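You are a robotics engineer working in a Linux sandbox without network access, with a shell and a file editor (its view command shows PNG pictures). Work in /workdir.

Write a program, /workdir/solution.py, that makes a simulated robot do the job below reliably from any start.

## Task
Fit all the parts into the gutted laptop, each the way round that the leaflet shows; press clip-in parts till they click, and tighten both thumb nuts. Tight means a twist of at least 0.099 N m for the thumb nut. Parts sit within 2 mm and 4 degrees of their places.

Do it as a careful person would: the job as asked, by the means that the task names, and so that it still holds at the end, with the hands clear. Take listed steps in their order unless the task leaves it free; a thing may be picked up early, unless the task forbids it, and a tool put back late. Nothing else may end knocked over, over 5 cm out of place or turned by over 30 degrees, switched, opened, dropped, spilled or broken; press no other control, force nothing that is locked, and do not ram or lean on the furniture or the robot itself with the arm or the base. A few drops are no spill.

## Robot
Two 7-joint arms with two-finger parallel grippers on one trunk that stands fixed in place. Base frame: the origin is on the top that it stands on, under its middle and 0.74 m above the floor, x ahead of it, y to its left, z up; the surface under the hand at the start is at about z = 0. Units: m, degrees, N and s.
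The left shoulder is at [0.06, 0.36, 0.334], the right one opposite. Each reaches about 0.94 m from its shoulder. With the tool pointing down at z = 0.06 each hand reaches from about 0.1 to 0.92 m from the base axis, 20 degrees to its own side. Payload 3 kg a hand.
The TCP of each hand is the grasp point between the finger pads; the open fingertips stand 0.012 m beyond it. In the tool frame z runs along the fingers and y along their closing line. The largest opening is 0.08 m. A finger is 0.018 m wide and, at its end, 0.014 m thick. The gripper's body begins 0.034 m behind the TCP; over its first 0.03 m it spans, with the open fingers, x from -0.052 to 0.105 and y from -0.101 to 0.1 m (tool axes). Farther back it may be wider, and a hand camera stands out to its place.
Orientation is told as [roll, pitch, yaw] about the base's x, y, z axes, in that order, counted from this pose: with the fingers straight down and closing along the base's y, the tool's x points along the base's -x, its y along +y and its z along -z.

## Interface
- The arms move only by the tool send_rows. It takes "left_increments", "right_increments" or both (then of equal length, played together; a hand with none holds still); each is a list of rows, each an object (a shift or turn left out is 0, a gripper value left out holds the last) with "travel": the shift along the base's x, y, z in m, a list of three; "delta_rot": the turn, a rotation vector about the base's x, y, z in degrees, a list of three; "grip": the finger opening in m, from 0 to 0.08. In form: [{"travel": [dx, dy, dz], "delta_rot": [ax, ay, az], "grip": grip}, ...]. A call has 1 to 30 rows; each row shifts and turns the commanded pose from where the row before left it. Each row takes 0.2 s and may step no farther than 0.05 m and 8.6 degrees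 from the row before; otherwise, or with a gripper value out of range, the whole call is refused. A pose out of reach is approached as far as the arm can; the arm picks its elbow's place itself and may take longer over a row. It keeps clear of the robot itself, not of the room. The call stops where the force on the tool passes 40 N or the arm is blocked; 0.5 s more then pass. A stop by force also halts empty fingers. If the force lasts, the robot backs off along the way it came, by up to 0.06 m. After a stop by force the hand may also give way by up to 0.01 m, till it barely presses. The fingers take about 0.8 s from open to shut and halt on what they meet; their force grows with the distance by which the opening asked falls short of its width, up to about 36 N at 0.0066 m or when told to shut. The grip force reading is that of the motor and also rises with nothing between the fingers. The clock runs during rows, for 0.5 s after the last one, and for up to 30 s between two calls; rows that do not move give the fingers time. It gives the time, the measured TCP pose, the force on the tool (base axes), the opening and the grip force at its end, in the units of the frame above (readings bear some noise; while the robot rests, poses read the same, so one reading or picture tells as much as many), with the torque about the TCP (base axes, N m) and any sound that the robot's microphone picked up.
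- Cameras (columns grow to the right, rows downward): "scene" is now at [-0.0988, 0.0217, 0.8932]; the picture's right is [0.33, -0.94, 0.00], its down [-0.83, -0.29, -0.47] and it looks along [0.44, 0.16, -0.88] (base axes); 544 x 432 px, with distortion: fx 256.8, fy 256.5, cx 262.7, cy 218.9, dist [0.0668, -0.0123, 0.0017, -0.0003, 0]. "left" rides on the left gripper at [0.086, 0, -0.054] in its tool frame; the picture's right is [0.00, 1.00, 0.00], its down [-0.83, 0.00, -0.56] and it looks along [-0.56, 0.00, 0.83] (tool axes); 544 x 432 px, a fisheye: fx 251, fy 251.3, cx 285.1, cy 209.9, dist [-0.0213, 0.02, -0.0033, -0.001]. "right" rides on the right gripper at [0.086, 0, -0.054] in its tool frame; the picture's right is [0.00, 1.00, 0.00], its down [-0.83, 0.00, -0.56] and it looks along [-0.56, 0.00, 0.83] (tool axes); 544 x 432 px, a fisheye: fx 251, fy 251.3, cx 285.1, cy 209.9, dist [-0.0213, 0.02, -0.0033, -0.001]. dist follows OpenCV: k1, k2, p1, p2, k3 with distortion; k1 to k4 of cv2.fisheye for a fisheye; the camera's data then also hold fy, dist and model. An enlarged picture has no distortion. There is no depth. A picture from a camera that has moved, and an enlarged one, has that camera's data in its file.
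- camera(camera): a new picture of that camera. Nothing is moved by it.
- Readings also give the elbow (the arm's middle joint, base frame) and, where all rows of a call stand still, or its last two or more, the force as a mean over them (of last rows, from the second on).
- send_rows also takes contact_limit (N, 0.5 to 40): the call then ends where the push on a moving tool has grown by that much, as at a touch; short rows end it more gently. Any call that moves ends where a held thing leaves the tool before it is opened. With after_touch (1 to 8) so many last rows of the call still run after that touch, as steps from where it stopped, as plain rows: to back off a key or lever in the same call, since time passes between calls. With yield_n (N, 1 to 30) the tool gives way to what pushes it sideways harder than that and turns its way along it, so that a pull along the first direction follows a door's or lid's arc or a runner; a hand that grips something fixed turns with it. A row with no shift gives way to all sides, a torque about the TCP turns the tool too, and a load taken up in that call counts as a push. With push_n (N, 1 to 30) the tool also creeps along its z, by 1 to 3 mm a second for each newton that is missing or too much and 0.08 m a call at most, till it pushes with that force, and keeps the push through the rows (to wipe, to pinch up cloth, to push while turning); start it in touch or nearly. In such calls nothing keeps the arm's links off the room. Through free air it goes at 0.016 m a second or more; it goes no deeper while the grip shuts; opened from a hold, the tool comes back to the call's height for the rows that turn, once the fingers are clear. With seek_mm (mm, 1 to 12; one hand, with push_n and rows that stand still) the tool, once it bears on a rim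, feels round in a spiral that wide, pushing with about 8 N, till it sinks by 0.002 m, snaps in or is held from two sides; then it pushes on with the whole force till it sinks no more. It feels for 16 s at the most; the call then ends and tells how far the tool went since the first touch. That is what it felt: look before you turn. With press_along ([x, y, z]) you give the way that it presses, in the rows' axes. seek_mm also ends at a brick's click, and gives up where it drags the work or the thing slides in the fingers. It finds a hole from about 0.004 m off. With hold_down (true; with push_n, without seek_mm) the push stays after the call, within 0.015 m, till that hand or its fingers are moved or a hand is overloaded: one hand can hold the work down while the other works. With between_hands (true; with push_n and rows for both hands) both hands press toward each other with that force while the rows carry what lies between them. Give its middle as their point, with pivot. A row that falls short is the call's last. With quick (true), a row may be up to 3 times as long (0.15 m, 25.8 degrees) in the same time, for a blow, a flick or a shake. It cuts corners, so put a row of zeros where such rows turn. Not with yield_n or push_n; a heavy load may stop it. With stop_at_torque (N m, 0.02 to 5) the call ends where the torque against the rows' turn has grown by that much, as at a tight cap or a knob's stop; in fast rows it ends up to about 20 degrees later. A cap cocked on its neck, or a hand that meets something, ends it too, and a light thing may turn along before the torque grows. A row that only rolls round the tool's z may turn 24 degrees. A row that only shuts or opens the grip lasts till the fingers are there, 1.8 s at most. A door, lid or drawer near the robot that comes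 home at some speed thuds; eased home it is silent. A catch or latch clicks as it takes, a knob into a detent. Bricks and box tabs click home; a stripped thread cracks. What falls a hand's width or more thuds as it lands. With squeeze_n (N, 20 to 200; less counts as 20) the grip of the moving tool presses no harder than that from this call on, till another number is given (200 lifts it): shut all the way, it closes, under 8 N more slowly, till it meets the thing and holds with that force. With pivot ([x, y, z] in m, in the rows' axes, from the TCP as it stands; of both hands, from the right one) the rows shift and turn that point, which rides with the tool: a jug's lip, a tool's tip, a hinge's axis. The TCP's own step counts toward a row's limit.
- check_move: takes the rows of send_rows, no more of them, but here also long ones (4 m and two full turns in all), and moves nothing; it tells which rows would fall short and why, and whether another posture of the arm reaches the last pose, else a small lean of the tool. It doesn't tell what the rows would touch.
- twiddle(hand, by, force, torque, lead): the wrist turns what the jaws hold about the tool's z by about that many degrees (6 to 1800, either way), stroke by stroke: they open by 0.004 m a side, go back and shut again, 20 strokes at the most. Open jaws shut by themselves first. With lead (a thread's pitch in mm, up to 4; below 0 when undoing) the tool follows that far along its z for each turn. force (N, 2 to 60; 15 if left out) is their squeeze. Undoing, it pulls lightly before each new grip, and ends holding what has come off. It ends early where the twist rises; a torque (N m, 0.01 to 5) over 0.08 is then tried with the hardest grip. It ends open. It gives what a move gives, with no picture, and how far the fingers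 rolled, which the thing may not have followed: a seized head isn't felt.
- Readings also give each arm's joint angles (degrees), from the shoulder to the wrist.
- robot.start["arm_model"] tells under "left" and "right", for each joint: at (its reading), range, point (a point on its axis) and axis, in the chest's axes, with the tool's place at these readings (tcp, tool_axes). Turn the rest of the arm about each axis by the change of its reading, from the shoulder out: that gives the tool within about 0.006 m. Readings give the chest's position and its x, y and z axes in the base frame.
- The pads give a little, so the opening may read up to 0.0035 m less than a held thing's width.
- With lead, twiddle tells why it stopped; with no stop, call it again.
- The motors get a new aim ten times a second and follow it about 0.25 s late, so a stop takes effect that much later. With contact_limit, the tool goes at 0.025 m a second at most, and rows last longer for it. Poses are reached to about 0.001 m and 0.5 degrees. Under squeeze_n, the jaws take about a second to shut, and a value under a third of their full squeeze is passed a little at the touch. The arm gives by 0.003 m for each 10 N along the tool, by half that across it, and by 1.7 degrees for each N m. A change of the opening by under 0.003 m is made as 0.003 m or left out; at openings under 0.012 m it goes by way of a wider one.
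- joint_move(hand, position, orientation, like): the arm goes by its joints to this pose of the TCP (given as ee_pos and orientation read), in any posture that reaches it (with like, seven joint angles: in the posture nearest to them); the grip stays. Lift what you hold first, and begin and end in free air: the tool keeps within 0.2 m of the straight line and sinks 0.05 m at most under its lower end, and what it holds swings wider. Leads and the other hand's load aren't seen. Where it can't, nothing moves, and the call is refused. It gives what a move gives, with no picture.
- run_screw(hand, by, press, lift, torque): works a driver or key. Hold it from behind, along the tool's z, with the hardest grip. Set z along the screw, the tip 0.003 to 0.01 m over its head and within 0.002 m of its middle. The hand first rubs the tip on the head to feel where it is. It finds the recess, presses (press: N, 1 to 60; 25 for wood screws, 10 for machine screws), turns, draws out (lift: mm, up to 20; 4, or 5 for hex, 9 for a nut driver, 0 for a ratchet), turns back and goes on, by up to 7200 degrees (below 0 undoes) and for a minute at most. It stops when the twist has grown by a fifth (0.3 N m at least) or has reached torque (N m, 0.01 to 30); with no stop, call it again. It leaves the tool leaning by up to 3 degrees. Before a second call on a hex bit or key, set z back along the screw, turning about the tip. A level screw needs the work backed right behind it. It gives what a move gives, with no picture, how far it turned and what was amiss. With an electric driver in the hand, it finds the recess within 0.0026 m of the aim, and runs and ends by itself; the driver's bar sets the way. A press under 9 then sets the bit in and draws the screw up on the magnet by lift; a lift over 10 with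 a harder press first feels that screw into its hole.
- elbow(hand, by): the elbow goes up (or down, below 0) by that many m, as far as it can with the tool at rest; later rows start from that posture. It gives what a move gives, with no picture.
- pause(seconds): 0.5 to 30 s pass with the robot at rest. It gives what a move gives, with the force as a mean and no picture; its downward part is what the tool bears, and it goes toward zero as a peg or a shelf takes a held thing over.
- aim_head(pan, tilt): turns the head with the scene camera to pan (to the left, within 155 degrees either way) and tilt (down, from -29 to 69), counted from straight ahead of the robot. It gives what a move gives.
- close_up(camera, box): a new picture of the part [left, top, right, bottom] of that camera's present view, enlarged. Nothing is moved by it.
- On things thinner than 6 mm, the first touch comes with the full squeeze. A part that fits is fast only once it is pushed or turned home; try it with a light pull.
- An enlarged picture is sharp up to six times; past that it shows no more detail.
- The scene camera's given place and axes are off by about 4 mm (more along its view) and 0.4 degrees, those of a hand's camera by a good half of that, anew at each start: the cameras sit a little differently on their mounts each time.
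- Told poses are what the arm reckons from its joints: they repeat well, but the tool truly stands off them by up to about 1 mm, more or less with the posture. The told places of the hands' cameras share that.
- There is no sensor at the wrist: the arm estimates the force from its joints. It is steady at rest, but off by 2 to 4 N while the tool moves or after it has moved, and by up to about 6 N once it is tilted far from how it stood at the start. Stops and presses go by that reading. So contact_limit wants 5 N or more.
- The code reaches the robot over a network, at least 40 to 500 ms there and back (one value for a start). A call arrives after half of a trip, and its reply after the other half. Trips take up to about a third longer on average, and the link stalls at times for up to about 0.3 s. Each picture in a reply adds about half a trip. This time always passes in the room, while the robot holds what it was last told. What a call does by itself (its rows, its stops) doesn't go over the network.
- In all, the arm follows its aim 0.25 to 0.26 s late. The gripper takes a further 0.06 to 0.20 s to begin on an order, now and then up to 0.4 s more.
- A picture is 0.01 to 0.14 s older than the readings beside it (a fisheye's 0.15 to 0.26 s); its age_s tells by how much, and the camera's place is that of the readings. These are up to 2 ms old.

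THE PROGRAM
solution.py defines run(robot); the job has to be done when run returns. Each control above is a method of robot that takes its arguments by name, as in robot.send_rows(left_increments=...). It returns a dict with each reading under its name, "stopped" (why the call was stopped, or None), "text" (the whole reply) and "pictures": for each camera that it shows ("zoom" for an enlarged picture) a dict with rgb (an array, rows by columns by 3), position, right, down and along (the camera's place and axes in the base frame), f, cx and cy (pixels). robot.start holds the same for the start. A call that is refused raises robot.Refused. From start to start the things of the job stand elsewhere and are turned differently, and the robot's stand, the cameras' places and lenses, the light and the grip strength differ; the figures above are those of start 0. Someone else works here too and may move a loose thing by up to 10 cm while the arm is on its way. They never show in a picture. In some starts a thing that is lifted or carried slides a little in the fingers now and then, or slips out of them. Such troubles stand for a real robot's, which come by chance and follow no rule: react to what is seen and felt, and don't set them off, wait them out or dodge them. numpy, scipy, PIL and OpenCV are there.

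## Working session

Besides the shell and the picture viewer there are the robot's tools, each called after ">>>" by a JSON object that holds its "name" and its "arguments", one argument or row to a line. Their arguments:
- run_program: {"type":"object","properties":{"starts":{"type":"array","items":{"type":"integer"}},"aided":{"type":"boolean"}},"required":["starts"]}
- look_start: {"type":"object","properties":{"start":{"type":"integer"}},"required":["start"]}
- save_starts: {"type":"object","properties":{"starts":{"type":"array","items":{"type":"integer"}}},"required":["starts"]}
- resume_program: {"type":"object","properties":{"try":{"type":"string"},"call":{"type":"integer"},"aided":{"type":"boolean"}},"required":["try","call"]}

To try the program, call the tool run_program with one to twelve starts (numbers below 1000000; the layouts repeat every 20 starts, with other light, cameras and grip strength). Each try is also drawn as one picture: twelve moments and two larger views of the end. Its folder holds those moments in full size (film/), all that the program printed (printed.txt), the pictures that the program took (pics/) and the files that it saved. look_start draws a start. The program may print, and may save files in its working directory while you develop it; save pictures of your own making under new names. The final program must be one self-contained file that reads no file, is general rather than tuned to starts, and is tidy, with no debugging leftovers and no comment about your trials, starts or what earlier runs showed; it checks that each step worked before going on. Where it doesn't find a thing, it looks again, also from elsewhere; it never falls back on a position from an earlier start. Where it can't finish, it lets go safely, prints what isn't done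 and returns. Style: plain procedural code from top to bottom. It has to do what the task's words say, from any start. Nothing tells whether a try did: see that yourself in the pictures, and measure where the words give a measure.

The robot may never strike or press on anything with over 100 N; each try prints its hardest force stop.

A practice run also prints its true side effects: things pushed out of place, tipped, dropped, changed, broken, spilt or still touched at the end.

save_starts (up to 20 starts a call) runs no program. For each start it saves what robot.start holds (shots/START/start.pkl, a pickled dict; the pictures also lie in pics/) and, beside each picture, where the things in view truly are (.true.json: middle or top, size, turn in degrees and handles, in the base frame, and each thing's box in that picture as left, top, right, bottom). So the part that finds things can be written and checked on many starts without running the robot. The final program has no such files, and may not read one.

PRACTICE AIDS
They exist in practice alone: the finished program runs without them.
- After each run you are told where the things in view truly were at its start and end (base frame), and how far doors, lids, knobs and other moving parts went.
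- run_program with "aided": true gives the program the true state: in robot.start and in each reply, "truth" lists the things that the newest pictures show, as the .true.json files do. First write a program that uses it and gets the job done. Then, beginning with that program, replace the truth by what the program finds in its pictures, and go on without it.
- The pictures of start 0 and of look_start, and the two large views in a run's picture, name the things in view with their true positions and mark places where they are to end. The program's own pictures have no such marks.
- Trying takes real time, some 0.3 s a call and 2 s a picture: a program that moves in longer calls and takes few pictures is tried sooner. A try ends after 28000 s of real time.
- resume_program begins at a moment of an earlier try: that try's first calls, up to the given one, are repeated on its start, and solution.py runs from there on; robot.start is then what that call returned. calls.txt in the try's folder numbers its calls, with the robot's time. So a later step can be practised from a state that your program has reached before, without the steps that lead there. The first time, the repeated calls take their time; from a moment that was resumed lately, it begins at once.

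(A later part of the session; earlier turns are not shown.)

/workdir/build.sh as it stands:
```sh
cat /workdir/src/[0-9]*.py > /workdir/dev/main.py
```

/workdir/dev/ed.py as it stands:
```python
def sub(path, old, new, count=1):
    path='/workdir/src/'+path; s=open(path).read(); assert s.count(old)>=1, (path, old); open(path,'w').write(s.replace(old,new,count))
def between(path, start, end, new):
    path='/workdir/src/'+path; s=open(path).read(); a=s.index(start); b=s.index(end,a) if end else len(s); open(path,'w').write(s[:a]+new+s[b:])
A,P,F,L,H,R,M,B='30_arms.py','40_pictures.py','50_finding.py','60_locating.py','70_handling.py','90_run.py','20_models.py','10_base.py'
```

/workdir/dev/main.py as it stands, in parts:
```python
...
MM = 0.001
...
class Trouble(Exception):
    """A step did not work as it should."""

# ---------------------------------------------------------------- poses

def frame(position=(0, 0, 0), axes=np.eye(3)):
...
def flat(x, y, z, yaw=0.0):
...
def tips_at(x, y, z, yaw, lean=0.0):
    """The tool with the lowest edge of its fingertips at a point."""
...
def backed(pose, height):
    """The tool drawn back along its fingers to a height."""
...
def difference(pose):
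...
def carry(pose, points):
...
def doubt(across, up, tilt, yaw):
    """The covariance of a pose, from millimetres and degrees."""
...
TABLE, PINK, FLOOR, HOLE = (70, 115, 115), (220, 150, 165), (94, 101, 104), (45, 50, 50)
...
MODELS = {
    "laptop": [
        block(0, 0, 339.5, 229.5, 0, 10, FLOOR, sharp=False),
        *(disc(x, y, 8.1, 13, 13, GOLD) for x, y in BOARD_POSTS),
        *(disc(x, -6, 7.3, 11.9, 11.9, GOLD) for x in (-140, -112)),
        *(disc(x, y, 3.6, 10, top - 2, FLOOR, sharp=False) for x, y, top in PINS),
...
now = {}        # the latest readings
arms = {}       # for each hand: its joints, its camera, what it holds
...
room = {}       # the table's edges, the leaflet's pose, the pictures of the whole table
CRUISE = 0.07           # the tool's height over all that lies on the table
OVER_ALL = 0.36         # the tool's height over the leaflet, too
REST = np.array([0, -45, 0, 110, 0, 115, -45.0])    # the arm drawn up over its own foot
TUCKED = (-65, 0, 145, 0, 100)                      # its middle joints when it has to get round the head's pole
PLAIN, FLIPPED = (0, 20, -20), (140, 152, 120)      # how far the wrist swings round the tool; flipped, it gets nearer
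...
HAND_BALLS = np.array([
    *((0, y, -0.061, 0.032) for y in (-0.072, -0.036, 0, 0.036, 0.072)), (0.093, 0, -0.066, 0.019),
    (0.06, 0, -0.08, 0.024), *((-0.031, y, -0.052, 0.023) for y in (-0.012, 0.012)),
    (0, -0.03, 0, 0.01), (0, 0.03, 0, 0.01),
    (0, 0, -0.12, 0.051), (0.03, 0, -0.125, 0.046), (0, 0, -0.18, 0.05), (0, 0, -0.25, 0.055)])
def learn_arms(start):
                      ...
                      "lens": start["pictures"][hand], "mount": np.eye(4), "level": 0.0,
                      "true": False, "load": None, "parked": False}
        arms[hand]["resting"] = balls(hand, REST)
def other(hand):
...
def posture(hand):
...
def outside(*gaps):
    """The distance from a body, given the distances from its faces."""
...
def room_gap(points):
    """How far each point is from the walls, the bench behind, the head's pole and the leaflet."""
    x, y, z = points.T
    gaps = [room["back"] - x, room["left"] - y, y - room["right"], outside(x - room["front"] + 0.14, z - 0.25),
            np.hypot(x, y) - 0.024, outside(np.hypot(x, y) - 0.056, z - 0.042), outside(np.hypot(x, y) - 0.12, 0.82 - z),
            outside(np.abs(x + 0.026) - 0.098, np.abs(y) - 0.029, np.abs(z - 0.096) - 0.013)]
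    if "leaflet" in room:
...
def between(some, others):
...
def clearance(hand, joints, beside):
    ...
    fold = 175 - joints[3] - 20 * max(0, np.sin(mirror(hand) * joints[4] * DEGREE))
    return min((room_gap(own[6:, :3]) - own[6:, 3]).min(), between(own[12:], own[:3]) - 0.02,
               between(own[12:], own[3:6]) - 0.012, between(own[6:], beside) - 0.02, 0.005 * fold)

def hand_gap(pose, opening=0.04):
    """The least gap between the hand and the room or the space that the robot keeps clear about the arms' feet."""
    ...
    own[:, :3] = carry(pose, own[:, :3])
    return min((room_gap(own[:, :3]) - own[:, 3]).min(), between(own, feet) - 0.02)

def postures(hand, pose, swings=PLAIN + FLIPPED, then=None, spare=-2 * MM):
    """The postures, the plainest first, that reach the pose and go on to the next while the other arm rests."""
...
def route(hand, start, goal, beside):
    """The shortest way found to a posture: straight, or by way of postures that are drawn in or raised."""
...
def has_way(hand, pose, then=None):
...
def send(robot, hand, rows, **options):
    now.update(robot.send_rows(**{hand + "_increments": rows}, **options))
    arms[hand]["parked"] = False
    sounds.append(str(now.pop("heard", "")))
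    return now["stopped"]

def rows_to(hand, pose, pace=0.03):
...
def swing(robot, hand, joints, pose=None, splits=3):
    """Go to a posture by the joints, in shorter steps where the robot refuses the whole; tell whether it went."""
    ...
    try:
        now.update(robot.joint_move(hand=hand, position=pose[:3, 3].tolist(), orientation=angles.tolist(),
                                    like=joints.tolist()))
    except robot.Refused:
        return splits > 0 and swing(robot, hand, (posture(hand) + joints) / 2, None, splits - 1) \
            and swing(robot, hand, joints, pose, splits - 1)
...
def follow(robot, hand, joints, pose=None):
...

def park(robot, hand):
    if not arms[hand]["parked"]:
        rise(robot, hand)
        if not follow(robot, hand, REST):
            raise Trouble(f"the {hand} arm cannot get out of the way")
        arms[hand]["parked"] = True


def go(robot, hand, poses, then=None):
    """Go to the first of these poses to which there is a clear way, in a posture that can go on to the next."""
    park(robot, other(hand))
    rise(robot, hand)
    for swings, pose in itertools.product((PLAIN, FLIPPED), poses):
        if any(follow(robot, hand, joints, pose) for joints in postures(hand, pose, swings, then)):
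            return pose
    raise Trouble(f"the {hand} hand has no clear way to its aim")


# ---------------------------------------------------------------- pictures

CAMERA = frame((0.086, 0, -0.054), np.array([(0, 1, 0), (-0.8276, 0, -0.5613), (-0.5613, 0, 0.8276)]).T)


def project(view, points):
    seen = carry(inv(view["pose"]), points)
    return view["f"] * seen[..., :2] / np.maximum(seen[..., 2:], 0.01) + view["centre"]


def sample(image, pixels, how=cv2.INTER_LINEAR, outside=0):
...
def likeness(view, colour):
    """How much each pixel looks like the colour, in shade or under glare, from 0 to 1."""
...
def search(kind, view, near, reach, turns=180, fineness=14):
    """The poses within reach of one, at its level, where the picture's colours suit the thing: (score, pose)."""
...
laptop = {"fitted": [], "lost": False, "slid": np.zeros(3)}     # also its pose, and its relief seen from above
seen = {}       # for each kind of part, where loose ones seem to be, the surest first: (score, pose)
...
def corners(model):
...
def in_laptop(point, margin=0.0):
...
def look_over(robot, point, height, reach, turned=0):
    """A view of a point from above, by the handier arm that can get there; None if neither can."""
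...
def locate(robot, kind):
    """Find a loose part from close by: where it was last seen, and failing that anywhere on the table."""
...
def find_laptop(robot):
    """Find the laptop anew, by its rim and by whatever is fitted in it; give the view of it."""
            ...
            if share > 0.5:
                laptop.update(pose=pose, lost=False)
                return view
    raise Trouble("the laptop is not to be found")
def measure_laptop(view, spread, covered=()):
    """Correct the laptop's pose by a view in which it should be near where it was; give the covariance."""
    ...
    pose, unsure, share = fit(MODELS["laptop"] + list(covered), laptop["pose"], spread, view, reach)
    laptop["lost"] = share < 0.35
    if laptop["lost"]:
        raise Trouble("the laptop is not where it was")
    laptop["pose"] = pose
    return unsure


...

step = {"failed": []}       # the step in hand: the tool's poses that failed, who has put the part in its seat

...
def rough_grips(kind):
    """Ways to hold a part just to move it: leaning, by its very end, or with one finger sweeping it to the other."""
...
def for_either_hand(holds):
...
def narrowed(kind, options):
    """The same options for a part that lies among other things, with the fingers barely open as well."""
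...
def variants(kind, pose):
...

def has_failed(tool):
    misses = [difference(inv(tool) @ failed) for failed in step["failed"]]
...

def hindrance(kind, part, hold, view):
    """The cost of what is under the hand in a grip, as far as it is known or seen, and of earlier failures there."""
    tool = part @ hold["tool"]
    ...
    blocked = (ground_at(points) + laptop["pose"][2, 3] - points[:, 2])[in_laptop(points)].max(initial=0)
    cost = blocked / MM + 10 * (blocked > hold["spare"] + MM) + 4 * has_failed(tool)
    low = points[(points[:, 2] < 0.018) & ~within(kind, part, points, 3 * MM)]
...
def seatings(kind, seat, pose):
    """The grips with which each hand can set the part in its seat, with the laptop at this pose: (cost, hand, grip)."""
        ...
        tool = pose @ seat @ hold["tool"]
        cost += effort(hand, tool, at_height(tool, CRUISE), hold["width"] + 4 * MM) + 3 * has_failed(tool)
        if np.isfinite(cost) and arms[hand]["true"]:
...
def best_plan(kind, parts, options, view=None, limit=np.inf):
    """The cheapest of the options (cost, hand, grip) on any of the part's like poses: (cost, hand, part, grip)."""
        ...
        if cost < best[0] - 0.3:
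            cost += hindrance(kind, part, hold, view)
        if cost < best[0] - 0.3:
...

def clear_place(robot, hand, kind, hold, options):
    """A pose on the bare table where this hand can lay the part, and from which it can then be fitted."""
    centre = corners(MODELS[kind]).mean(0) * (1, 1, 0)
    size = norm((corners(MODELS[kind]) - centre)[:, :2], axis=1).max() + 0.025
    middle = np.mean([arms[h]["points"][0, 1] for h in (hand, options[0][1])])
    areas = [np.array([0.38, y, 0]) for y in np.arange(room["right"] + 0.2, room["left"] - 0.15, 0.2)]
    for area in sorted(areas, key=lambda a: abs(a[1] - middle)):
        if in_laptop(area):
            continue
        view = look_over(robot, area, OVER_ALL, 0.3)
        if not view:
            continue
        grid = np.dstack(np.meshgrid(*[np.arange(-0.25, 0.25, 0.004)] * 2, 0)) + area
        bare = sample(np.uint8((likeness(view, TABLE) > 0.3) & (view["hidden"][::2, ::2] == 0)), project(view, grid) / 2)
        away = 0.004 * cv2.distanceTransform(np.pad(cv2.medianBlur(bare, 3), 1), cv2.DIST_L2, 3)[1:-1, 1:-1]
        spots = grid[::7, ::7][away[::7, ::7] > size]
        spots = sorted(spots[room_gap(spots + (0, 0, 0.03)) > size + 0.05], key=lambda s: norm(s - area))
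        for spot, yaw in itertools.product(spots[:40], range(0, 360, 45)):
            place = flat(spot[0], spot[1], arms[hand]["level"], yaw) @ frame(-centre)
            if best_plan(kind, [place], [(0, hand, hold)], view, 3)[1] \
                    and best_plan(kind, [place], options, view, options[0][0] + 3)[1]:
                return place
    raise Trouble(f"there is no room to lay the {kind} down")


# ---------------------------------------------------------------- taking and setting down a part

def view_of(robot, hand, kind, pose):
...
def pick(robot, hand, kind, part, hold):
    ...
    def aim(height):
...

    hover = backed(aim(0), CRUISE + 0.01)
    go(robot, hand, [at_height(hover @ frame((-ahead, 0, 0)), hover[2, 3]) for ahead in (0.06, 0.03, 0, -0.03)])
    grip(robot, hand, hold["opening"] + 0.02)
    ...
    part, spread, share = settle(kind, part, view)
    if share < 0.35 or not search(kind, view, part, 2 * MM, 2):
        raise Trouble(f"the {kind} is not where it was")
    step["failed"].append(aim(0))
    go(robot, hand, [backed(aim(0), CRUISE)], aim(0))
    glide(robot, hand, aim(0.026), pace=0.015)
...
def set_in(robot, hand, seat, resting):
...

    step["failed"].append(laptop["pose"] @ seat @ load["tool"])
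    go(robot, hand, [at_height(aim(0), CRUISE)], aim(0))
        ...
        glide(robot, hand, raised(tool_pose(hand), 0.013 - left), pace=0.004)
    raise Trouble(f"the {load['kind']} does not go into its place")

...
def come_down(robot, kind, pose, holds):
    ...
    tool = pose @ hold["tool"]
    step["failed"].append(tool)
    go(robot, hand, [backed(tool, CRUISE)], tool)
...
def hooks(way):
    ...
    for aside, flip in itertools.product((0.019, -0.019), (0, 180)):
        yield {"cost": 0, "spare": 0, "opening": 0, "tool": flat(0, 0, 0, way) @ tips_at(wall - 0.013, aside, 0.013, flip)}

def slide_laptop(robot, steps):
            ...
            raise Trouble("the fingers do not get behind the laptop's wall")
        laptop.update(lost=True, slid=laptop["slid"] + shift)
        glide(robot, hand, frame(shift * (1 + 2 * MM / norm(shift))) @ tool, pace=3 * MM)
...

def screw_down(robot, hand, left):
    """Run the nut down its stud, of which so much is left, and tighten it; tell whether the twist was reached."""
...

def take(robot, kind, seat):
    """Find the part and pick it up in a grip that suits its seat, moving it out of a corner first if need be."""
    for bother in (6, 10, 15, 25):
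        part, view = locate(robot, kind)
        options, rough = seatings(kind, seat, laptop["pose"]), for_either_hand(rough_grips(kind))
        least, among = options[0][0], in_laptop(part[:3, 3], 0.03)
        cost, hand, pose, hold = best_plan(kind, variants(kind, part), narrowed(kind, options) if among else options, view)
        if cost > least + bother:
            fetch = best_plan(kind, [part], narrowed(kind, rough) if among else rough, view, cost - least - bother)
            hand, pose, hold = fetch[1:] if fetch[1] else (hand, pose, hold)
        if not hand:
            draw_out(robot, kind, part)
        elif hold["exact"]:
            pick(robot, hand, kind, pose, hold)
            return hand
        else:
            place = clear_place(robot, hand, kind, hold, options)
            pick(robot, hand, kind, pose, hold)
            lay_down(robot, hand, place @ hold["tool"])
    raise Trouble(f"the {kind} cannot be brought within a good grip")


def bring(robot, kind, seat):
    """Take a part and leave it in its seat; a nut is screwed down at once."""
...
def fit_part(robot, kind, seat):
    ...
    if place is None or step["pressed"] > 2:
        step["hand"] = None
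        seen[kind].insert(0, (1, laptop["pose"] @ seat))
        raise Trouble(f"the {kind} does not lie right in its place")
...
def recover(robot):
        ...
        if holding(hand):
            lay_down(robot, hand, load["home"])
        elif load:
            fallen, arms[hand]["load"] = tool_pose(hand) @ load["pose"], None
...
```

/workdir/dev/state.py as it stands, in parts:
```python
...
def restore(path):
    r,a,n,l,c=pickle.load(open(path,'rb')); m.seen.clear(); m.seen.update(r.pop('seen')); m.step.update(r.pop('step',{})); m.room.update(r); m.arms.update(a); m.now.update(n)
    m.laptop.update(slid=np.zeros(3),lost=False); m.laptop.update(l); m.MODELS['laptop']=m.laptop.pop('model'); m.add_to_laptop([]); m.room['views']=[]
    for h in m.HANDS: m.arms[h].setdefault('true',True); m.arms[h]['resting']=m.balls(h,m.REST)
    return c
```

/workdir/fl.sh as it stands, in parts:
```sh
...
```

View /workdir/o.png

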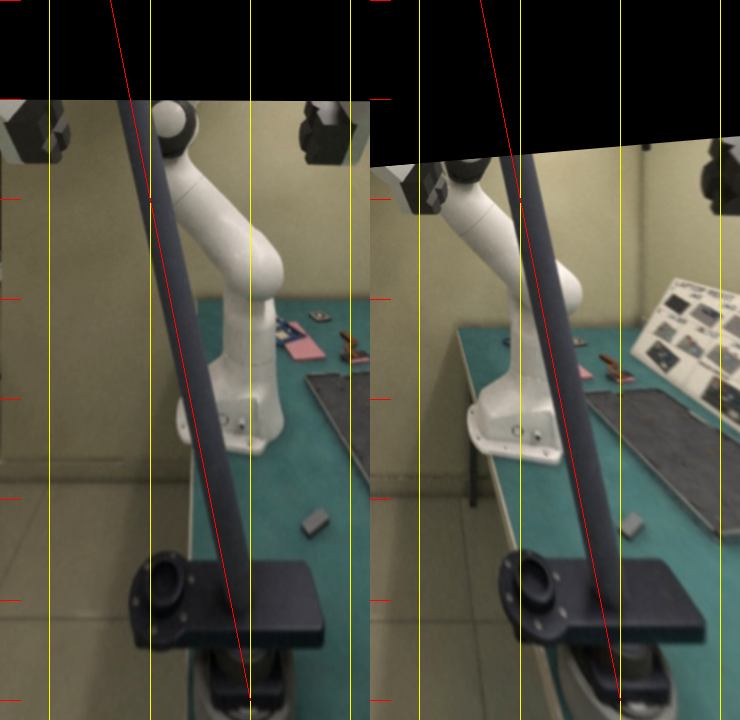

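```bash
cd /workdir && echo L9; W=150 sh st.sh 050_start9 15 'send|<come' | sed -n '/<come/,$p' | head -5; for k in 7 17 3; do echo L$k; grep -A6 "<come_down.*-179\|<come_down.*179" runs/050_start$k/log.txt > /dev/null; awk '/<find_laptop/{on=1} on' runs/050_start$k/log.txt | grep -E "send|<come|<slide|<find_l" | sed -n '/<come/,$p' | head -7 | (. ./fl.sh; W=150 f); done; echo L12; W=170 sh st.sh 050_start12 0 ' <|STOP|heard|fit (settle|pick)' | head -20
```

```text
L9
1203 <come_down ('left', '(422.01 530.17 25.61 | -179.95 -0.01 -178.99)')
1204 send l ([0.2, 0, -2.5]) (421.9 530.1 30.3) [-0.3, 0, 1.2] F [0.3, -0.1, 5.3] gap 0 gf 25.9 
1205 send l ([0, 0, -2.5]) (421.9 530.1 30.2) [-0.3, -0.1, 1.2] F [-3.0, -1.6, 13.7] gap 0 gf 25.3 
1206 send l ([0, 0, 3.1]) (421.9 530.1 30.3) [-0.3, 0, 1.2] F [-0.1, -0.5, 6.0] gap 0 gf 25.8 
1207 send l ([0, 0.2, 39.7]) (422.0 530.6 69.5) [-0.3, 0, 1.2] F [0.5, 0.3, 1.7] gap 0 gf 25.3 
L7
1232 <come_down 4.7s ('left', '(433.87 432.76 24.92 | -179.89 0.04 179.72)')
1233 send l ([0, 0, -2.5]) (434.1 432.9 28.4) [-0.1, 0, -0.5] F [-0.1, 0.6, 0.5] gap 0 gf 22.0 
1234 send l ([-0.2, 0, -2.5]) (433.7 432.5 26.1) [-0.1, 0, -0.5] F [-0.4, 1.1, 0.1] gap 0 gf 22.1 
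1235 send l ([0.1, 0.2, -1.2]) (433.9 432.5 24.6) [-0.1, 0, -0.5] F [-0.2, 0.8, 0.3] gap 0 gf 22.1 
1236 send l ([42.0, 0.1, 0.3], [0, 0, 0.2]) (441.1 431.5 24.5) [-0.1, 0.5, -0.5] F [-1.6, -0.4, -0.8] gap 0.0005 gf 0.1 STOP stopped in row 6 (left ha
1236 <slide_laptop TROUBLE the left hand was stopped: stopped in row 6 (left hand): the force on the tool passed its limit at 40 N (the readings are f
1237 send l ([0.4, 0.1, 45.5]) (440.9 431.8 69.6) [-0.1, 0.5, -0.4] F [-1.1, 0.6, -0.6] gap 0 gf 0.1 
L17
1322 <come_down 6.2s ('left', '(427.03 439.90 25.17 | -179.90 -0.02 -179.72)')
1323 send l ([0, 0, -2.5]) (427.0 439.9 28.5) [-0.4, 0, 0.4] F [-1.2, -1.7, -0.5] gap 0 gf 29.7 
1324 send l ([0, 0, -2.5]) (427.0 439.9 25.8) [-0.4, 0, 0.4] F [-2.1, -2.0, 0.1] gap 0 gf 29.6 
1325 send l ([0, 0, -0.6]) (427.0 439.9 25.9) [-0.4, -0.1, 0.4] F [-2.0, -2.0, 0.1] gap 0 gf 28.7 
1326 send l ([0, 0, -0.7]) (426.9 439.9 25.0) [-0.4, 0, 0.4] F [-1.6, -2.5, -0.3] gap 0 gf 29.8 
1327 send l ([42.1, 0.2, 0.2], [0.3, 0, -0.1]) (443.2 439.4 25.4) [-0.1, 0.6, 0] F [-2.1, -2.2, -0.3] gap 0 gf 0 STOP stopped in row 9 (left hand): th
1327 <slide_laptop TROUBLE the left hand was stopped: stopped in row 9 (left hand): the force on the tool passed its limit at 40 N (the readings are f
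L3
1029 <come_down 2.3s ('left', '(406.00 376.82 32.76 | 179.87 -0.01 96.79)')
1030 send l ([0, 0, -2.5]) (406.1 376.9 36.4) [0.2, 0.1, -83.2] F [0.3, 0.8, 0.9] gap 0 gf 22.2 
1031 send l ([0, 0, -2.5]) (406.0 376.9 34.1) [0.2, 0.1, -83.2] F [0.9, 1.0, 0.9] gap 0 gf 22.0 
1032 send l ([0, 0, -2.5]) (406.2 376.9 34.0) [0.2, 0.1, -83.2] F [-0.1, 1.0, 6.6] gap 0 gf 21.8 
1033 send l ([0, 0, 2.4]) (406.3 376.9 34.1) [0.2, 0.1, -83.2] F [1.3, 0.9, 1.0] gap 0 gf 21.4 
1034 send l ([0.1, 0, -1.6]) (406.4 376.9 34.1) [0.2, 0.1, -83.2] F [0.8, 0.9, 3.7] gap 0 gf 21.7 
1035 send l ([0, 0, -1.6]) (406.5 376.9 33.9) [0.2, 0.1, -83.2] F [-1.2, 0.8, 9.7] gap 0 gf 21.7 
L12
127 fit settle v 30 (366.13 550.37 6.88 | -0.56 -3.09 -80.18) d (-0.02 -0.01 0.02 | -0.03 -0.04 -0.01) ±(0.16 0.10 0.35 | 0.48 0.32 0.09) share 0.83
127 fit settle v 30 (367.94 551.65 -0.27 | 0.02 -0.01 -79.27) d (-0.31 0.69 0.13 | 0.02 -0.01 0.94) ±(0.21 0.15 0.31 | 0.15 0.14 0.12) share 0.53
127 <locate ('main board', '(366.13 550.37 6.88 | -0.56 -3.09 -80.18)')
127 <best_plan (7.1, 'left', -80, '(-16.98 0.00 23.04 | 180.00 -28.00 180.00)', True, 38)
127 <best_plan (0.4, 'left', -80, '(-19.00 -0.00 16.70 | 180.00 0.00 -0.00)', False, 42)
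138 <clear_place TROUBLE there is no room to lay the main board down
138 <fit_part TROUBLE there is no room to lay the main board down
142 fit settle v 36 (366.83 550.47 6.09 | -0.16 -3.33 -80.79) d (-0.01 -0.00 -0.00 | -0.01 -0.03 -0.00) ±(0.17 0.09 0.34 | 0.50 0.32 0.09) share 0.84
142 fit settle v 36 (368.44 551.40 -0.30 | 0.03 -0.02 -79.80) d (-0.10 0.62 0.10 | 0.03 -0.02 0.99) ±(0.21 0.14 0.31 | 0.15 0.14 0.12) share 0.54
142 <locate ('main board', '(366.83 550.47 6.09 | -0.16 -3.33 -80.79)')
142 <best_plan (7.1, 'left', -81, '(-16.98 0.00 23.04 | 180.00 -28.00 180.00)', True, 38)
142 <best_plan (0.4, 'left', -81, '(-19.00 -0.00 16.70 | 180.00 0.00 -0.00)', False, 42)
153 <clear_place TROUBLE there is no room to lay the main board down
153 <fit_part TROUBLE there is no room to lay the main board down
157 fit settle v 42 (367.33 550.47 5.70 | -0.18 -3.43 -80.65) d (-0.01 -0.00 0.01 | -0.01 -0.03 -0.00) ±(0.17 0.09 0.34 | 0.49 0.32 0.09) share 0.84
157 fit settle v 42 (368.85 551.27 -0.30 | 0.03 -0.02 -79.63) d (-0.01 0.57 0.10 | 0.03 -0.02 1.02) ±(0.22 0.14 0.31 | 0.15 0.14 0.12) share 0.55
157 <locate ('main board', '(367.33 550.47 5.70 | -0.18 -3.43 -80.65)')
157 <best_plan (7.1, 'left', -81, '(-16.98 0.00 23.04 | 180.00 -28.00 180.00)', True, 38)
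157 <best_plan (0.4, 'left', -81, '(-19.00 -0.00 16.70 | 180.00 0.00 -0.00)', False, 42)
168 <clear_place TROUBLE there is no room to lay the main board down
```

```bash
cd /workdir && grep "CHECKPOINT done14" runs/050_start7/log.txt; cat > solution.py <<'E'
import sys; sys.path.insert(0,'/workdir/dev')
from wrap import *
def run(robot):
    robot=Proxy(robot); load('/workdir/runs/050_start7/ck_done14.pkl',robot); m.step['failed']=[]
    start=m.laptop['pose']; hand,tool=m.come_down(robot,'laptop',start,list(m.hooks(90)))
    m.lower(robot,hand,tool); u=start[:3,1]
    for k in range(14):
        m.send(robot,hand,[{'travel':(u*1e-3).tolist()}]*2+[{}]*2)
        print(np.round(m.tool_pose(hand)[:3,3]*1e3,1),m.force(hand),m.now[hand+'_wrist_torque'],bool(m.now['stopped']))
    m.send(robot,hand,[{'travel':(-u*2e-3).tolist()}]*2)
    m.rise(robot,hand); m.find_laptop(robot); print(ps(start),ps(m.laptop['pose']))
E
```

```text
1218  1161 CHECKPOINT done14 call 1218
```

>>> {"name": "resume_program", "arguments": {
  "try": "050_start7",
  "call": 1218
}}

```text
start 7: the program ran to its end; ended at 2189 s after 33 calls; force stops 1, the hardest at 40 N; side effects: none; picture: runs/053_start7/film.png
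truly, at the start (base frame, m): gutted laptop middle [0.331, 0.413, 0.009], turned -91.0 degrees; main board middle [0.082, 0.645, 0.009], turned -97.0 degrees; heat sink middle [0.432, 0.68, 0.009], turned -84.0 degrees; cooling fan middle [0.445, 0.82, 0.005], turned 88.0 degrees; port board middle [0.339, -0.066, 0.005], turned -7.0 degrees; laptop speaker middle [0.44, 0.046, 0.005], turned -145.0 degrees; laptop speaker middle [0.095, 0.031, 0.005], turned -57.0 degrees; processor middle [0.249, 0.088, 0.015], turned -90.0 degrees; ram module middle [0.243, 0.162, 0.016], turned -90.0 degrees; ram module middle [0.305, 0.162, 0.016], turned -90.0 degrees; solid state stick middle [0.307, 0.064, 0.016], turned -90.0 degrees; wifi card middle [0.249, 0.028, 0.016], turned -90.0 degrees; coin cell middle [0.303, -0.008, 0.016], turned -90.0 degrees; thumb nut middle [0.128, 0.215, 0.005], turned -151.0 degrees; thumb nut middle [0.606, -0.012, 0.005], turned -149.0 degrees; charging jack middle [0.184, 0.059, 0.006], turned 53.0 degrees
truly, at the end (base frame, m): gutted laptop middle [0.346, 0.413, 0.009], turned -91.0 degrees; main board middle [0.379, 0.381, 0.022], turned -91.0 degrees; heat sink middle [0.404, 0.499, 0.019], turned -90.0 degrees; cooling fan middle [0.402, 0.535, 0.015], turned -91.0 degrees; port board middle [0.341, 0.551, 0.017], turned -90.0 degrees; laptop speaker middle [0.44, 0.046, 0.005], turned -145.0 degrees; laptop speaker middle [0.095, 0.031, 0.005], turned -57.0 degrees; processor middle [0.396, 0.449, 0.019], turned -91.0 degrees; ram module middle [0.354, 0.343, 0.02], turned -91.0 degrees; ram module middle [0.404, 0.342, 0.02], turned -91.0 degrees; solid state stick middle [0.34, 0.438, 0.02], turned -91.0 degrees;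 wifi card middle [0.405, 0.292, 0.021], turned -91.0 degrees; coin cell middle [0.355, 0.293, 0.021], turned -92.0 degrees; thumb nut middle [0.426, 0.448, 0.028], turned -67.0 degrees; thumb nut middle [0.366, 0.449, 0.028], turned -157.0 degrees; charging jack middle [0.415, 0.254, 0.017], turned -91.0 degrees
[434.3 431.9  25.3] [-0.5  0.2  0.6] [0.0, -0.05, 0.01] False
[434.8 431.9  25. ] [-5.4  0.6  1.3] [-0.04, -0.05, 0.05] False
[435.2 431.9  24.7] [-10.4   1.    3.4] [-0.05, -0.02, 0.03] False
[436.3 432.   25.1] [-12.8   0.2   2.8] [0.04, 0.01, 0.04] False
[436.4 432.   24.8] [-16.4   0.2   5. ] [0.04, 0.01, 0.01] False
[437.4 432.1  25.5] [-1.  -0.3  0.4] [0.19, -0.11, 0.0] True
[438.1 431.9  25.2] [-7.6 -0.8  2.2] [0.14, -0.18, 0.01] False
[438.2 431.9  25.2] [-10.4  -0.5   3. ] [0.13, -0.16, 0.01] False
[438.3 431.9  25.2] [-15.4  -0.7   4.8] [0.13, -0.14, 0.01] False
[440.5 431.9  24.8] [-16.   -1.    4.1] [0.16, -0.22, -0.01] False
[442.2 432.1  25.4] [-16.8  -0.8   5.1] [0.13, -0.23, -0.05] False
[445.4 431.9  25.5] [-13.2  -0.9   3.7] [0.15, -0.26, -0.06] False
[445.5 431.9  25.5] [-19.   -0.9   5.6] [0.12, -0.25, -0.03] False
[449.5 432.1  25.3] [-13.1  -0.8   4.1] [0.17, -0.15, -0.01] False
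(330.79 413.76 0.09 | -0.09 0.12 -90.42) (346.07 413.03 -1.19 | 0.03 -0.04 -90.76)
```

```bash
cd /workdir && grep -h "fit measure_laptop" runs/050_start*/log.txt | awk '{s=$NF; b=int(s*20)/20; c[b]++} END{for(k in c) print k,c[k]}' | sort -n | tr '\n' ';'; echo; for k in 1 3 7 8 9 10 12 13 14 15 16 17; do awk -v k=$k '$3=="STEP"{s=$4} /fit measure_laptop/ && $NF<0.45 {print k,s,$0}' runs/050_start$k/log.txt | sed 's/fit measure_laptop//; s/±.*share//; s/  */ /g' | cut -c1-150; done | head -30
```

```text
0.3 4;0.35 5;0.4 1;0.45 7;0.5 14;0.55 26;0.6 57;0.65 107;0.7 177;0.75 210;0.8 132;0.85 72;0.9 63;0.95 71;
1 0 166 332 v 39 (294.92 152.93 -0.30 | 0.15 -0.11 -92.36) d (-0.01 -0.12 0.03 | 0.03 -0.01 0.02) 0.33
3 10 905 892 v 159 (312.60 308.87 -0.25 | -0.06 0.09 -83.63) d (-0.19 -0.26 -0.25 | -0.04 0.05 0.07) 0.32
7 16 1390 1293 v 236 (337.21 414.94 -0.19 | 0.15 -0.17 -90.39) d (0.32 -0.32 -0.16 | 0.04 0.01 0.23) 0.38
7 16 1394 1297 v 238 (337.05 414.96 -0.24 | 0.16 -0.18 -90.27) d (-0.02 -0.17 -0.05 | 0.01 -0.01 0.12) 0.34
9 12 998 994 v 178 (319.93 507.83 -0.29 | 0.07 0.11 -88.46) d (-0.45 0.02 -0.02 | -0.01 0.03 -0.08) 0.42
12 12 3065 1997 v 616 (346.43 71.50 -1.19 | -0.07 0.06 -91.21) d (-0.24 -0.00 -0.03 | -0.01 0.04 0.01) 0.39
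12 12 3070 2001 v 618 (346.46 71.39 -1.20 | -0.06 0.08 -91.21) d (0.10 0.03 -0.02 | 0.01 0.02 0.01) 0.34
12 12 3121 2036 v 627 (346.69 71.47 -1.65 | 0.18 0.05 -91.26) d (0.18 0.22 0.18 | 0.02 0.03 -0.04) 0.38
12 12 3127 2041 v 629 (346.69 71.66 -1.51 | 0.18 0.07 -91.24) d (-0.19 -0.00 0.14 | -0.00 0.02 0.02) 0.36
13 10 994 801 v 164 (285.73 259.24 -0.62 | -0.02 -0.07 -90.13) d (-0.20 -0.46 0.36 | -0.02 -0.02 0.02) 0.38
```

```bash
cd /workdir && for k in 3 7 8 9 10 13 14 15 16 17; do echo "L$k"; awk '$3=="STEP"{s=$4} /TROUBLE/ && !/fit_part/ && !/no clear way/ {print s,$0}' runs/050_start$k/log.txt | sed 's/  */ /g' | cut -c1-130 | head -6;  grep STOP runs/050_start$k/log.txt | grep -v "twid" | (. ./fl.sh; W=160 f); done
```

```text
L3
10 905 892 <inspect TROUBLE the laptop is not where it was
16 1330 1269 <slide_laptop TROUBLE the right hand fell short of its aim
1386 send l ([0, 0, -1.5]) (279.0 288.2 26.6) [-0.3, 0, -85.1] F [0.8, 0.4, 0.7] gap 0.0558 gf 30.6 STOP stopped in row 3 (left hand): the force on the tool pas
L7
15 1236 1180 <slide_laptop TROUBLE the left hand was stopped: stopped in row 6 (left hand): the force on the tool passed its limit
16 1394 1297 <inspect TROUBLE the laptop is not where it was
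1236 send l ([42.0, 0.1, 0.3], [0, 0, 0.2]) (441.1 431.5 24.5) [-0.1, 0.5, -0.5] F [-1.6, -0.4, -0.8] gap 0.0005 gf 0.1 STOP stopped in row 6 (left hand): the f
L8
L9
15 1206 1139 <slide_laptop TROUBLE the fingers do not get behind the laptop's wall
18 1609 1427 <slide_laptop TROUBLE the left hand was stopped: stopped in row 15 (left hand): the force on the tool passed its limi
1609 send l ([43.1, 0.8, 0.3], [0.1, 0.2, 0]) (450.8 529.8 24.7) [0, 0.6, 1.2] F [-1.3, -0.2, 0.5] gap 0 gf 0.1 STOP stopped in row 15 (left hand): the force on
L10
10 1009 886 <pick TROUBLE the fingers met something on their way to the thumb nut
437 send l ([0.4, 0, -1.7]) (354.6 586.1 14.3) [0, -15.0, 44.9] F [-0.7, -1.1, 0.8] gap 0.0207 gf 42.1 STOP stopped in row 3 (left hand): the force on the tool 
L13
7 687 602 <set_in TROUBLE the left arm was stopped: stopped (left hand): the held thing left the tool; the commanded pose is now t
14 1423 1429 <locate TROUBLE the left camera does not see the table
14 1423 1431 <locate TROUBLE the left camera does not see the table
14 1423 1433 <locate TROUBLE the left camera does not see the table
16 1556 1541 <lay_down TROUBLE the right arm was stopped: stopped (right hand): the held thing left the tool; the commanded pose i
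687 join l 1.0 (264.5 656.7 70.8) [0.4, 0.1, -39.1] F [-1.0, 0.6, 0.4] gap 0 gf 20.6 STOP stopped (left hand): the held thing left the tool; the commanded pose 
1316 send l ([-0.2, 0, -1.6]) (390.3 203.1 33.0) [0.5, -0.1, -90.1] F [-0.9, -0.6, 2.5] gap 0.0101 gf 0.3 STOP stopped in row 2 (left hand): the force on the to
1556 join r 2.0 (370.7 -280.1 71.0) [0.1, -0.3, 0.3] F [0.5, 1.9, -1.1] gap 0.0059 gf 0 STOP stopped (right hand): the held thing left the tool; the commanded p
L14
 79 265 <calibrate TROUBLE the right hand does not feel the laptop's floor
13 1154 1114 <set_in TROUBLE the hinge cover has slid too far in the fingers
L15
6 591 576 <pick TROUBLE the coin cell is not where it was
7 667 629 <pick TROUBLE the cooling fan is not where it was
11 1064 1356 <pick TROUBLE the right hand fell short of its aim
L16
11 955 939 <pick TROUBLE the thumb nut is not where it was
L17
8 753 653 <pick TROUBLE the right hand was stopped: stopped in row 4 (right hand): the held thing left the tool; the commanded pos
13 1149 1059 <set_in TROUBLE the hinge cover has slid too far in the fingers
15 1327 1179 <slide_laptop TROUBLE the left hand was stopped: stopped in row 9 (left hand): the force on the tool passed its limit
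753 send r ([16.4, -7.2, 40.1]) (69.5 146.8 69.9) [-0.1, -23.9, 156.1] F [-0.8, 1.1, 0.1] gap 0 gf 27.5 STOP stopped in row 4 (right hand): the held thing left 
1327 send l ([42.1, 0.2, 0.2], [0.3, 0, -0.1]) (443.2 439.4 25.4) [-0.1, 0.6, 0] F [-2.1, -2.2, -0.3] gap 0 gf 0 STOP stopped in row 9 (left hand): the force on
```

```bash
cd /workdir && cp -r src src_050 && cat > /tmp/e3.py <<'E'
exec(open('/workdir/dev/ed.py').read())
sub(A,'''            np.hypot(x, y) - 0.024, outside(np.hypot(x, y) - 0.056, z - 0.042), outside(np.hypot(x, y) - 0.12, 0.82 - z),
''','''            np.hypot(x + 0.2 * z - 0.005, y) - 0.035, outside(np.hypot(x + 0.15, y) - 0.14, 0.8 - z),
            outside(np.hypot(x, y) - 0.058, z - 0.042),
''')
sub(A,"the head's pole and the leaflet","the head with its leaning pole, and the leaflet")
between(A,'    return min((room_gap(own[6:, :3])','def hand_gap','''    near = (room_gap(own[6:, :3]) - own[6:, 3]).min()
    own[14:14 + len(HAND_BALLS), 3] += KEPT_CLEAR
    own[6:14, 3] += KEPT_CLEAR
    return min(near, between(own[12:], own[:3]), between(own[12:], own[3:6]) + 0.008, between(own[6:], beside), 0.005 * fold)


''')
sub(A,'''    own[14:14 + len(HAND_BALLS), 3] += KEPT_CLEAR
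    own[6:14, 3] += KEPT_CLEAR
''','''    own[6:14 + len(HAND_BALLS), 3] += KEPT_CLEAR
''')
sub(A,'between(own, feet) - 0.02)','between(own, feet) - KEPT_CLEAR)')
sub(A,'REST = np','KEPT_CLEAR = 0.02       # the robot keeps so far from itself\nREST = np')
sub(A,'"parked": False}','"parked": False, "trail": []}')
sub(A,'''    try:
        now.update(robot.joint_move(''','''    before = posture(hand)
    try:
        now.update(robot.joint_move(''')
sub(A,'swing(robot, hand, (posture(hand) + joints) / 2,','swing(robot, hand, (before + joints) / 2,')
sub(A,'''    arms[hand]["parked"] = False
    if now["stopped"]:
        raise Trouble(f"the {hand} arm''','''    arms[hand].update(parked=False, trail=arms[hand]["trail"][-20:] + [before])
    if now["stopped"]:
        raise Trouble(f"the {hand} arm''')
between(A,'def park(',None,'''def park(robot, hand):
    """Draw the arm up over its foot, going back the way it came as far as need be."""
    if not arms[hand]["parked"]:
        rise(robot, hand)
        trail = arms[hand]["trail"]
        while not follow(robot, hand, REST):
            if not trail:
                raise Trouble(f"the {hand} arm cannot get out of the way")
            swing(robot, hand, trail.pop())
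        arms[hand].update(parked=True, trail=[])


def go(robot, hand, poses, then=None):
    """Go to the first of these poses to which there is a clear way, in a posture that can go on to the next."""
    park(robot, other(hand))
    rise(robot, hand)
    for afresh in (False, True):
        goals = ((pose, joints) for swings, pose in itertools.product((PLAIN, FLIPPED), poses)
                 for joints in postures(hand, pose, swings, then))
        for pose, joints in itertools.islice(goals, 12):
            if afresh:
                park(robot, hand)
            if follow(robot, hand, joints, pose):
                return pose
    raise Trouble(f"the {hand} hand has no clear way to its aim")


''')
sub(A,'''        for pose, joints in itertools.islice(goals, 12):
            if afresh:
                park(robot, hand)
''','''        for pose, joints in itertools.islice(goals, 3 if afresh else 20):
            if afresh and route(hand, REST, joints, arms[other(hand)]["resting"]):
                park(robot, hand)
''')
# failure memory
between(H,'def has_failed(','def hindrance(','''def setback(hand, tool):
    """The cost of a pose of the tool for being like those that have failed in this step."""
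    misses = [(who, difference(inv(tool) @ failed)) for who, failed in step["failed"]]
    return sum((3 + 3 * (who == hand)) * max(0, 1 - norm(miss[:3]) / 0.04 - norm(miss[3:]) / 0.8) for who, miss in misses)


''')
sub(H,''', as far as it is known or seen, and of earlier failures there."""''',''', as far as it is known or seen."""''')
sub(H,' + 4 * has_failed(tool)','')
sub(H,'3 * has_failed(tool)','setback(hand, tool) / 2')
sub(H,'cost += hindrance(kind, part, hold, view)','cost += hindrance(kind, part, hold, view) + setback(hand, tool)')
sub(H,'''    hover = backed(aim(0), CRUISE + 0.01)
''','''    step["failed"].append((hand, aim(0)))
    hover = backed(aim(0), CRUISE + 0.01)
''')
sub(H,'''    step["failed"].append(aim(0))
''','')
sub(H,'''    if share < 0.35 or not search(kind, view, part, 2 * MM, 2):
''','''    if share < 0.35 or not search(kind, view, part, 2 * MM, 2):
        step["failed"][-1] = None, aim(0)
''')
sub(H,'step["failed"].append(laptop["pose"] @ seat @ load["tool"])','step["failed"].append((hand, laptop["pose"] @ seat @ load["tool"]))')
sub(H,'step["failed"].append(tool)','step["failed"].append((hand, tool))')
sub(H,"the tool's poses that failed","the hands' poses that failed")
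sub(H,'''    return abs(joints[4]) / 50 + max(0, 50 - joints[3]) / 10 + max(0, joints[3] - 160) / 8 + abs(joints[6] + 45) / 300 \\
        + max(0, 8 - gap / MM)''','''    beyond = np.maximum(0, [(abs(joints[0]) - 100) / 10, (50 - joints[3]) / 10, (joints[3] - 160) / 8, 8 - gap / MM])
    return abs(joints[4]) / 50 + abs(joints[6] + 45) / 300 + beyond.sum()''')
between(H,'def clear_place(','# -----------','''def clear_place(robot, hand, kind, hold, options):
    """A pose on the bare table where this hand can lay the part, and from which it can then be fitted; or None."""
    low, high = corners(MODELS[kind]).min(0), corners(MODELS[kind]).max(0)
    foot = np.array(list(itertools.product(*np.linspace(low, high, 7).T[:2], [0])))
    middle = np.mean([arms[h]["points"][0, 1] for h in (hand, options[0][1])])
    areas = [np.array([0.38, y, 0]) for y in np.arange(room["right"] + 0.2, room["left"] - 0.15, 0.2)]
    for area in sorted(areas, key=lambda a: abs(a[1] - middle))[:6]:
        view = None if in_laptop(area, -0.05) else look_over(robot, area, OVER_ALL, 0.3)
        if not view:
            continue
        grid = np.dstack(np.meshgrid(*[np.arange(-0.3, 0.3, 0.004)] * 2, 0)) + area
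        bare = sample(np.uint8((likeness(view, TABLE) > 0.3) & (view["hidden"][::2, ::2] == 0)), project(view, grid) / 2)
        away = 0.004 * cv2.distanceTransform(np.pad(cv2.medianBlur(bare, 3), 1), cv2.DIST_L2, 3)[1:-1, 1:-1]
        spots, places = sorted(grid[::7, ::7][away[::7, ::7] > 0.03], key=lambda s: norm(s - area)), []
        for spot, yaw in itertools.product(spots, range(0, 360, 45)):
            place = flat(spot[0], spot[1], arms[hand]["level"], yaw) @ frame(-foot.mean(0))
            covered = carry(place, foot)
            if sample(away, (covered - grid[0, 0])[:, :2] / 0.004).min() > 0.025 and elbow_room(covered) > 0.04:
                places.append(place)
        for place in places[:300]:
            if best_plan(kind, [place], [(0, hand, hold)], view, 3)[1] \\
                    and best_plan(kind, [place], options, view, options[0][0] + 3)[1]:
                return place
    return None


''')
sub(H,'''    raise Trouble(f"the {load['kind']} does not go into its place")''','''    laptop["lost"] = True
    raise Trouble(f"the {load['kind']} does not go into its place")''')
sub(H,'tips_at(wall - 0.013, aside, 0.013, flip)','tips_at(wall - 0.016, aside, 0.014, flip)')
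between(H,'        laptop.update(lost=True, slid=','def screw_down','''        laptop["lost"], way = True, shift / norm(shift)
        for _ in range(8):
            gone = (tool_pose(hand) - tool)[:3, 3] @ way - 4 * MM
            if gone < norm(shift) - 3 * MM:
                send(robot, hand, rows_to(hand, frame((norm(shift) - gone) * way) @ tool_pose(hand), 2 * MM) + [{}])
        laptop["slid"] += gone * way
        send(robot, hand, [{"travel": (-2 * MM * way).tolist()}] * (1 if now["stopped"] else 4))
        rise(robot, hand)
        find_laptop(robot)


''')
sub(L,'''                laptop.update(pose=pose, lost=False)
                return view''','''                laptop["pose"] = pose
                measure_laptop(look_over(robot, pose[:3, 3], 0.15, 0.15, turned) or view, doubt(2.5, 1, 0.2, 0.6))
                return view''')
sub(L,'share < 0.35\n','share < 0.27\n')
between(R,'def take(','def bring(','''def take(robot, kind, seat):
    """Find the part and pick it up in a grip that suits its seat, moving it out of a corner first if need be."""
    for bother in (6, 10, 15, 25):
        part, view = locate(robot, kind)
        options, rough = seatings(kind, seat, laptop["pose"]), for_either_hand(rough_grips(kind))
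        least, among = options[0][0], in_laptop(part[:3, 3], 0.03)
        cost, hand, pose, hold = best_plan(kind, variants(kind, part), narrowed(kind, options) if among else options, view)
        _, fetcher, _, loose = best_plan(kind, [part], narrowed(kind, rough) if among else rough, view, cost - least - bother)
        place = clear_place(robot, fetcher, kind, loose, options) if fetcher else None
        if place is not None:
            pick(robot, fetcher, kind, part, loose)
            lay_down(robot, fetcher, place @ loose["tool"])
        elif hand:
            pick(robot, hand, kind, pose, hold)
            return hand
        else:
            draw_out(robot, kind, part)
    raise Trouble(f"the {kind} cannot be brought within a good grip")


''')
sub(R,'''        step["hand"] = None
        seen''','''        step["hand"], laptop["lost"] = None, True
        seen''')
sub(R,'''            lay_down(robot, hand, load["home"])
''','''            home = load["home"] if has_way(hand, backed(load["home"], CRUISE), load["home"]) else None
            lay_down(robot, hand, load["home"])
''')
sub(R,'''            home = load["home"] if has_way(hand, backed(load["home"], CRUISE), load["home"]) else None
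''','')
E
python /tmp/e3.py && sh build.sh; sed -i "s/m.arms\[h\].setdefault('true',True);/m.arms[h].setdefault('true',True); m.arms[h]['trail']=[];/; s/m.step.update(r.pop('step',{}));/m.step.update(r.pop('step',{})); m.step['failed']=[f for f in m.step['failed'] if isinstance(f,tuple)];/" dev/state.py; sed -i "s/^trace('clear_place'.*/trace('clear_place',lambda a,r:r is not None and ps(r))/" dev/wrap.py; sed -n '/^def clearance/,/^def hand_gap/p' dev/main.py; time sh study.sh
```

```text
def clearance(hand, joints, beside):
    """The least gap between the arm and the room, its own foot and shoulder, or the balls beside it."""
    own = balls(hand, joints)
    fold = 175 - joints[3] - 20 * max(0, np.sin(mirror(hand) * joints[4] * DEGREE))
    near = (room_gap(own[6:, :3]) - own[6:, 3]).min()
    own[6:14 + len(HAND_BALLS), 3] += KEPT_CLEAR
    return min(near, between(own[12:], own[:3]), between(own[12:], own[3:6]) + 0.008, between(own[6:], beside), 0.005 * fold)


def hand_gap(pose, opening=0.04):
1 charging jack (0.065 0.028 -139) seat 0.0  | fetch 10.7 right gap 8.0 -13 -22 lean 46 yaw 165 open 80  1s
2 cooling fan NOT SEEN
2 thumb nut (0.132 0.273 -169) seat 0.3  | NO FETCH 1s
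3 hinge cover (0.084 -0.047 -115) seat 0.2  | fetch 6.0 left gap 10.4 2 9 lean -33 yaw -105 open 58  0s
3 battery (0.575 0.282 -26) seat 7.2 direct 10.7 left 0s
3 speaker (0.672 0.173 44) seat 6.3  | fetch 3.9 left gap 14.1 -3 11 lean -15 yaw -75 open 48  0s
4 charging jack (0.651 -0.182 57) seat 0.0  | fetch 1.1 right gap 9.5 0 4 lean -0 yaw -90 open 30  0s
4 battery (0.547 0.113 -1) seat 0.1  | fetch 5.1 left gap 7.8 -67 0 lean -15 yaw -0 open 68  0s
5 thumb nut (0.103 0.054 43) seat 0.2  | fetch 2.9 right gap 10.7 1 -0 lean -24 yaw 165 open 28  1s
6 thumb nut (0.051 -0.222 71) seat 0.2  | fetch 6.5 right gap 7.7 8 -2 lean 46 yaw -15 open 28  1s
6 hinge cover (0.116 -0.062 -41) seat 0.3  | fetch 1.6 left gap 7.2 0 -0 lean -0 yaw 180 open 28  0s
6 charging jack (0.643 -0.085 -124) seat 0.0  | fetch 1.7 left gap 8.7 0 1 lean -15 yaw 90 open 30  1s
7 thumb nut (0.128 0.215 -151) seat 0.4  | fetch 1.7 right gap 10.2 -1 -1 lean -15 yaw -120 open 28  0s
7 hard disk (0.622 0.084 -111) seat 9.9 direct 11.3 right 1s
7 speaker (0.095 0.031 -57) seat 0.1  | fetch 4.6 right gap 15.0 0 15 lean -33 yaw -90 open 36  0s
8 thumb nut (0.051 -0.222 -74) seat 0.2  | fetch 6.0 right gap 8.0 -3 6 lean 46 yaw 120 open 28  1s
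8 speaker (0.474 -0.062 118) seat 6.9 direct 7.1 right 0s
9 thumb nut (0.083 0.496 141) seat 0.1  | fetch 6.8 left gap 6.8 -2 -7 lean 46 yaw -105 open 28  2s
9 hard disk (0.507 0.180 72) seat 11.7 direct 12.0 left 0s
9 battery (0.613 0.471 -15) seat 3.1  | NO FETCH 0s
10 wifi card (0.207 -0.334 -88) seat 0.3 direct 10.6 left | fetch 3.5 left gap 8.5 0 5 lean -15 yaw -90 open 34  0s
10 thumb nut (0.098 0.027 -100) seat 0.3  | fetch 4.9 right gap 9.5 -6 3 lean 46 yaw 150 open 28  1s
10 hinge cover (0.074 -0.219 -47) seat 0.3  | fetch 4.5 left gap 7.4 0 3 lean -33 yaw -90 open 56  0s
10 hinge cover (0.015 -0.093 -140) seat 0.3 direct 11.3 right | fetch 6.8 right gap 13.1 -0 -1 lean -15 yaw -105 open 58  2s
11 thumb nut (0.190 0.289 145) seat 0.4  | fetch 2.8 right gap 12.5 -1 0 lean -24 yaw -0 open 28  0s
11 hinge cover (0.622 0.086 177) seat 0.1  | fetch 0.2 left gap 43.0 0 -0 lean -0 yaw 180 open 28  0s
12 main board (0.367 0.551 -81) seat 0.0 direct 7.4 left | fetch 0.5 left gap 38.7 -19 -0 lean -0 yaw 180 open 42  0s
12 thumb nut NOT SEEN
12 charging jack (0.178 -0.274 -15) seat 0.0  | fetch 3.7 left gap 14.3 0 3 lean -33 yaw -90 open 30  0s
13 main board (0.124 0.599 142) seat 0.1 direct 6.1 left | fetch 3.1 left gap 36.4 -19 0 lean -0 yaw -0 open 42  1s
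13 thumb nut (0.081 0.093 -100) seat 0.2  | fetch 2.1 right gap 16.1 1 -1 lean 15 yaw 120 open 28  1s
13 hinge cover (0.131 -0.061 -23) seat 0.3  | fetch 0.3 left gap 16.4 0 -0 lean -0 yaw 180 open 28  0s
13 charging jack (-0.034 0.077 153) seat 0.0  | NO FETCH 2s
13 battery (0.522 0.191 106) seat 4.1  | fetch 0.0 right gap 48.2 -0 0 lean -0 yaw -0 open 68  1s
13 speaker (0.450 0.033 -60) seat 8.8 direct 9.2 left 0s
14 thumb nut (0.136 0.252 -100) seat 0.2  | fetch 4.4 right gap 8.4 4 2 lean -33 yaw -150 open 28  1s
14 charging jack (0.691 0.170 -122) seat 0.0  | fetch 5.0 left gap 7.9 1 -3 lean -33 yaw 105 open 33  0s
14 battery (0.584 0.162 -177) seat 7.5 direct 7.9 right 0s
15 ram module (0.144 -0.044 -92) seat 0.1 direct 6.2 left | fetch 0.2 left gap 18.8 0 0 lean -0 yaw -90 open 80  0s
15 thumb nut (0.006 0.173 -70) seat 0.2  | fetch 4.5 left gap 11.2 5 0 lean 38 yaw -0 open 28  19s
15 charging jack (-0.062 0.090 42) seat 0.0  | NO FETCH 10s
15 speaker (0.463 -0.188 -49) seat 6.8 direct 7.0 right 1s
16 main board (0.137 0.577 76) seat 0.1 direct 6.4 left | fetch 3.4 left gap 51.3 -19 -0 lean -0 yaw 180 open 42  1s
16 battery (0.519 0.203 -1) seat 10.2  | fetch 3.2 left gap 22.7 -68 0 lean -0 yaw -0 open 68  0s
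16 speaker (0.357 -0.143 106) seat 8.8 direct 9.4 left 0s
17 port board (0.052 0.166 -114) seat 1.5  | fetch 2.3 right gap 9.5 10 -1 lean -15 yaw -90 open 21  0s
17 hard disk NO SEATING
17 speaker (0.138 0.267 4) seat 0.1  | fetch 6.6 right gap 11.8 -0 -26 lean -33 yaw 90 open 36  1s
18 battery (0.527 0.175 -149) seat 7.2 direct 7.5 right 0s
18 speaker (0.566 0.005 147) seat 8.8 direct 9.4 left 0s
19 battery (0.520 0.193 -91) seat 7.2 direct 7.3 right 0s
real	1m17.807s
user	2m2.087s
sys	0m0.227s
```

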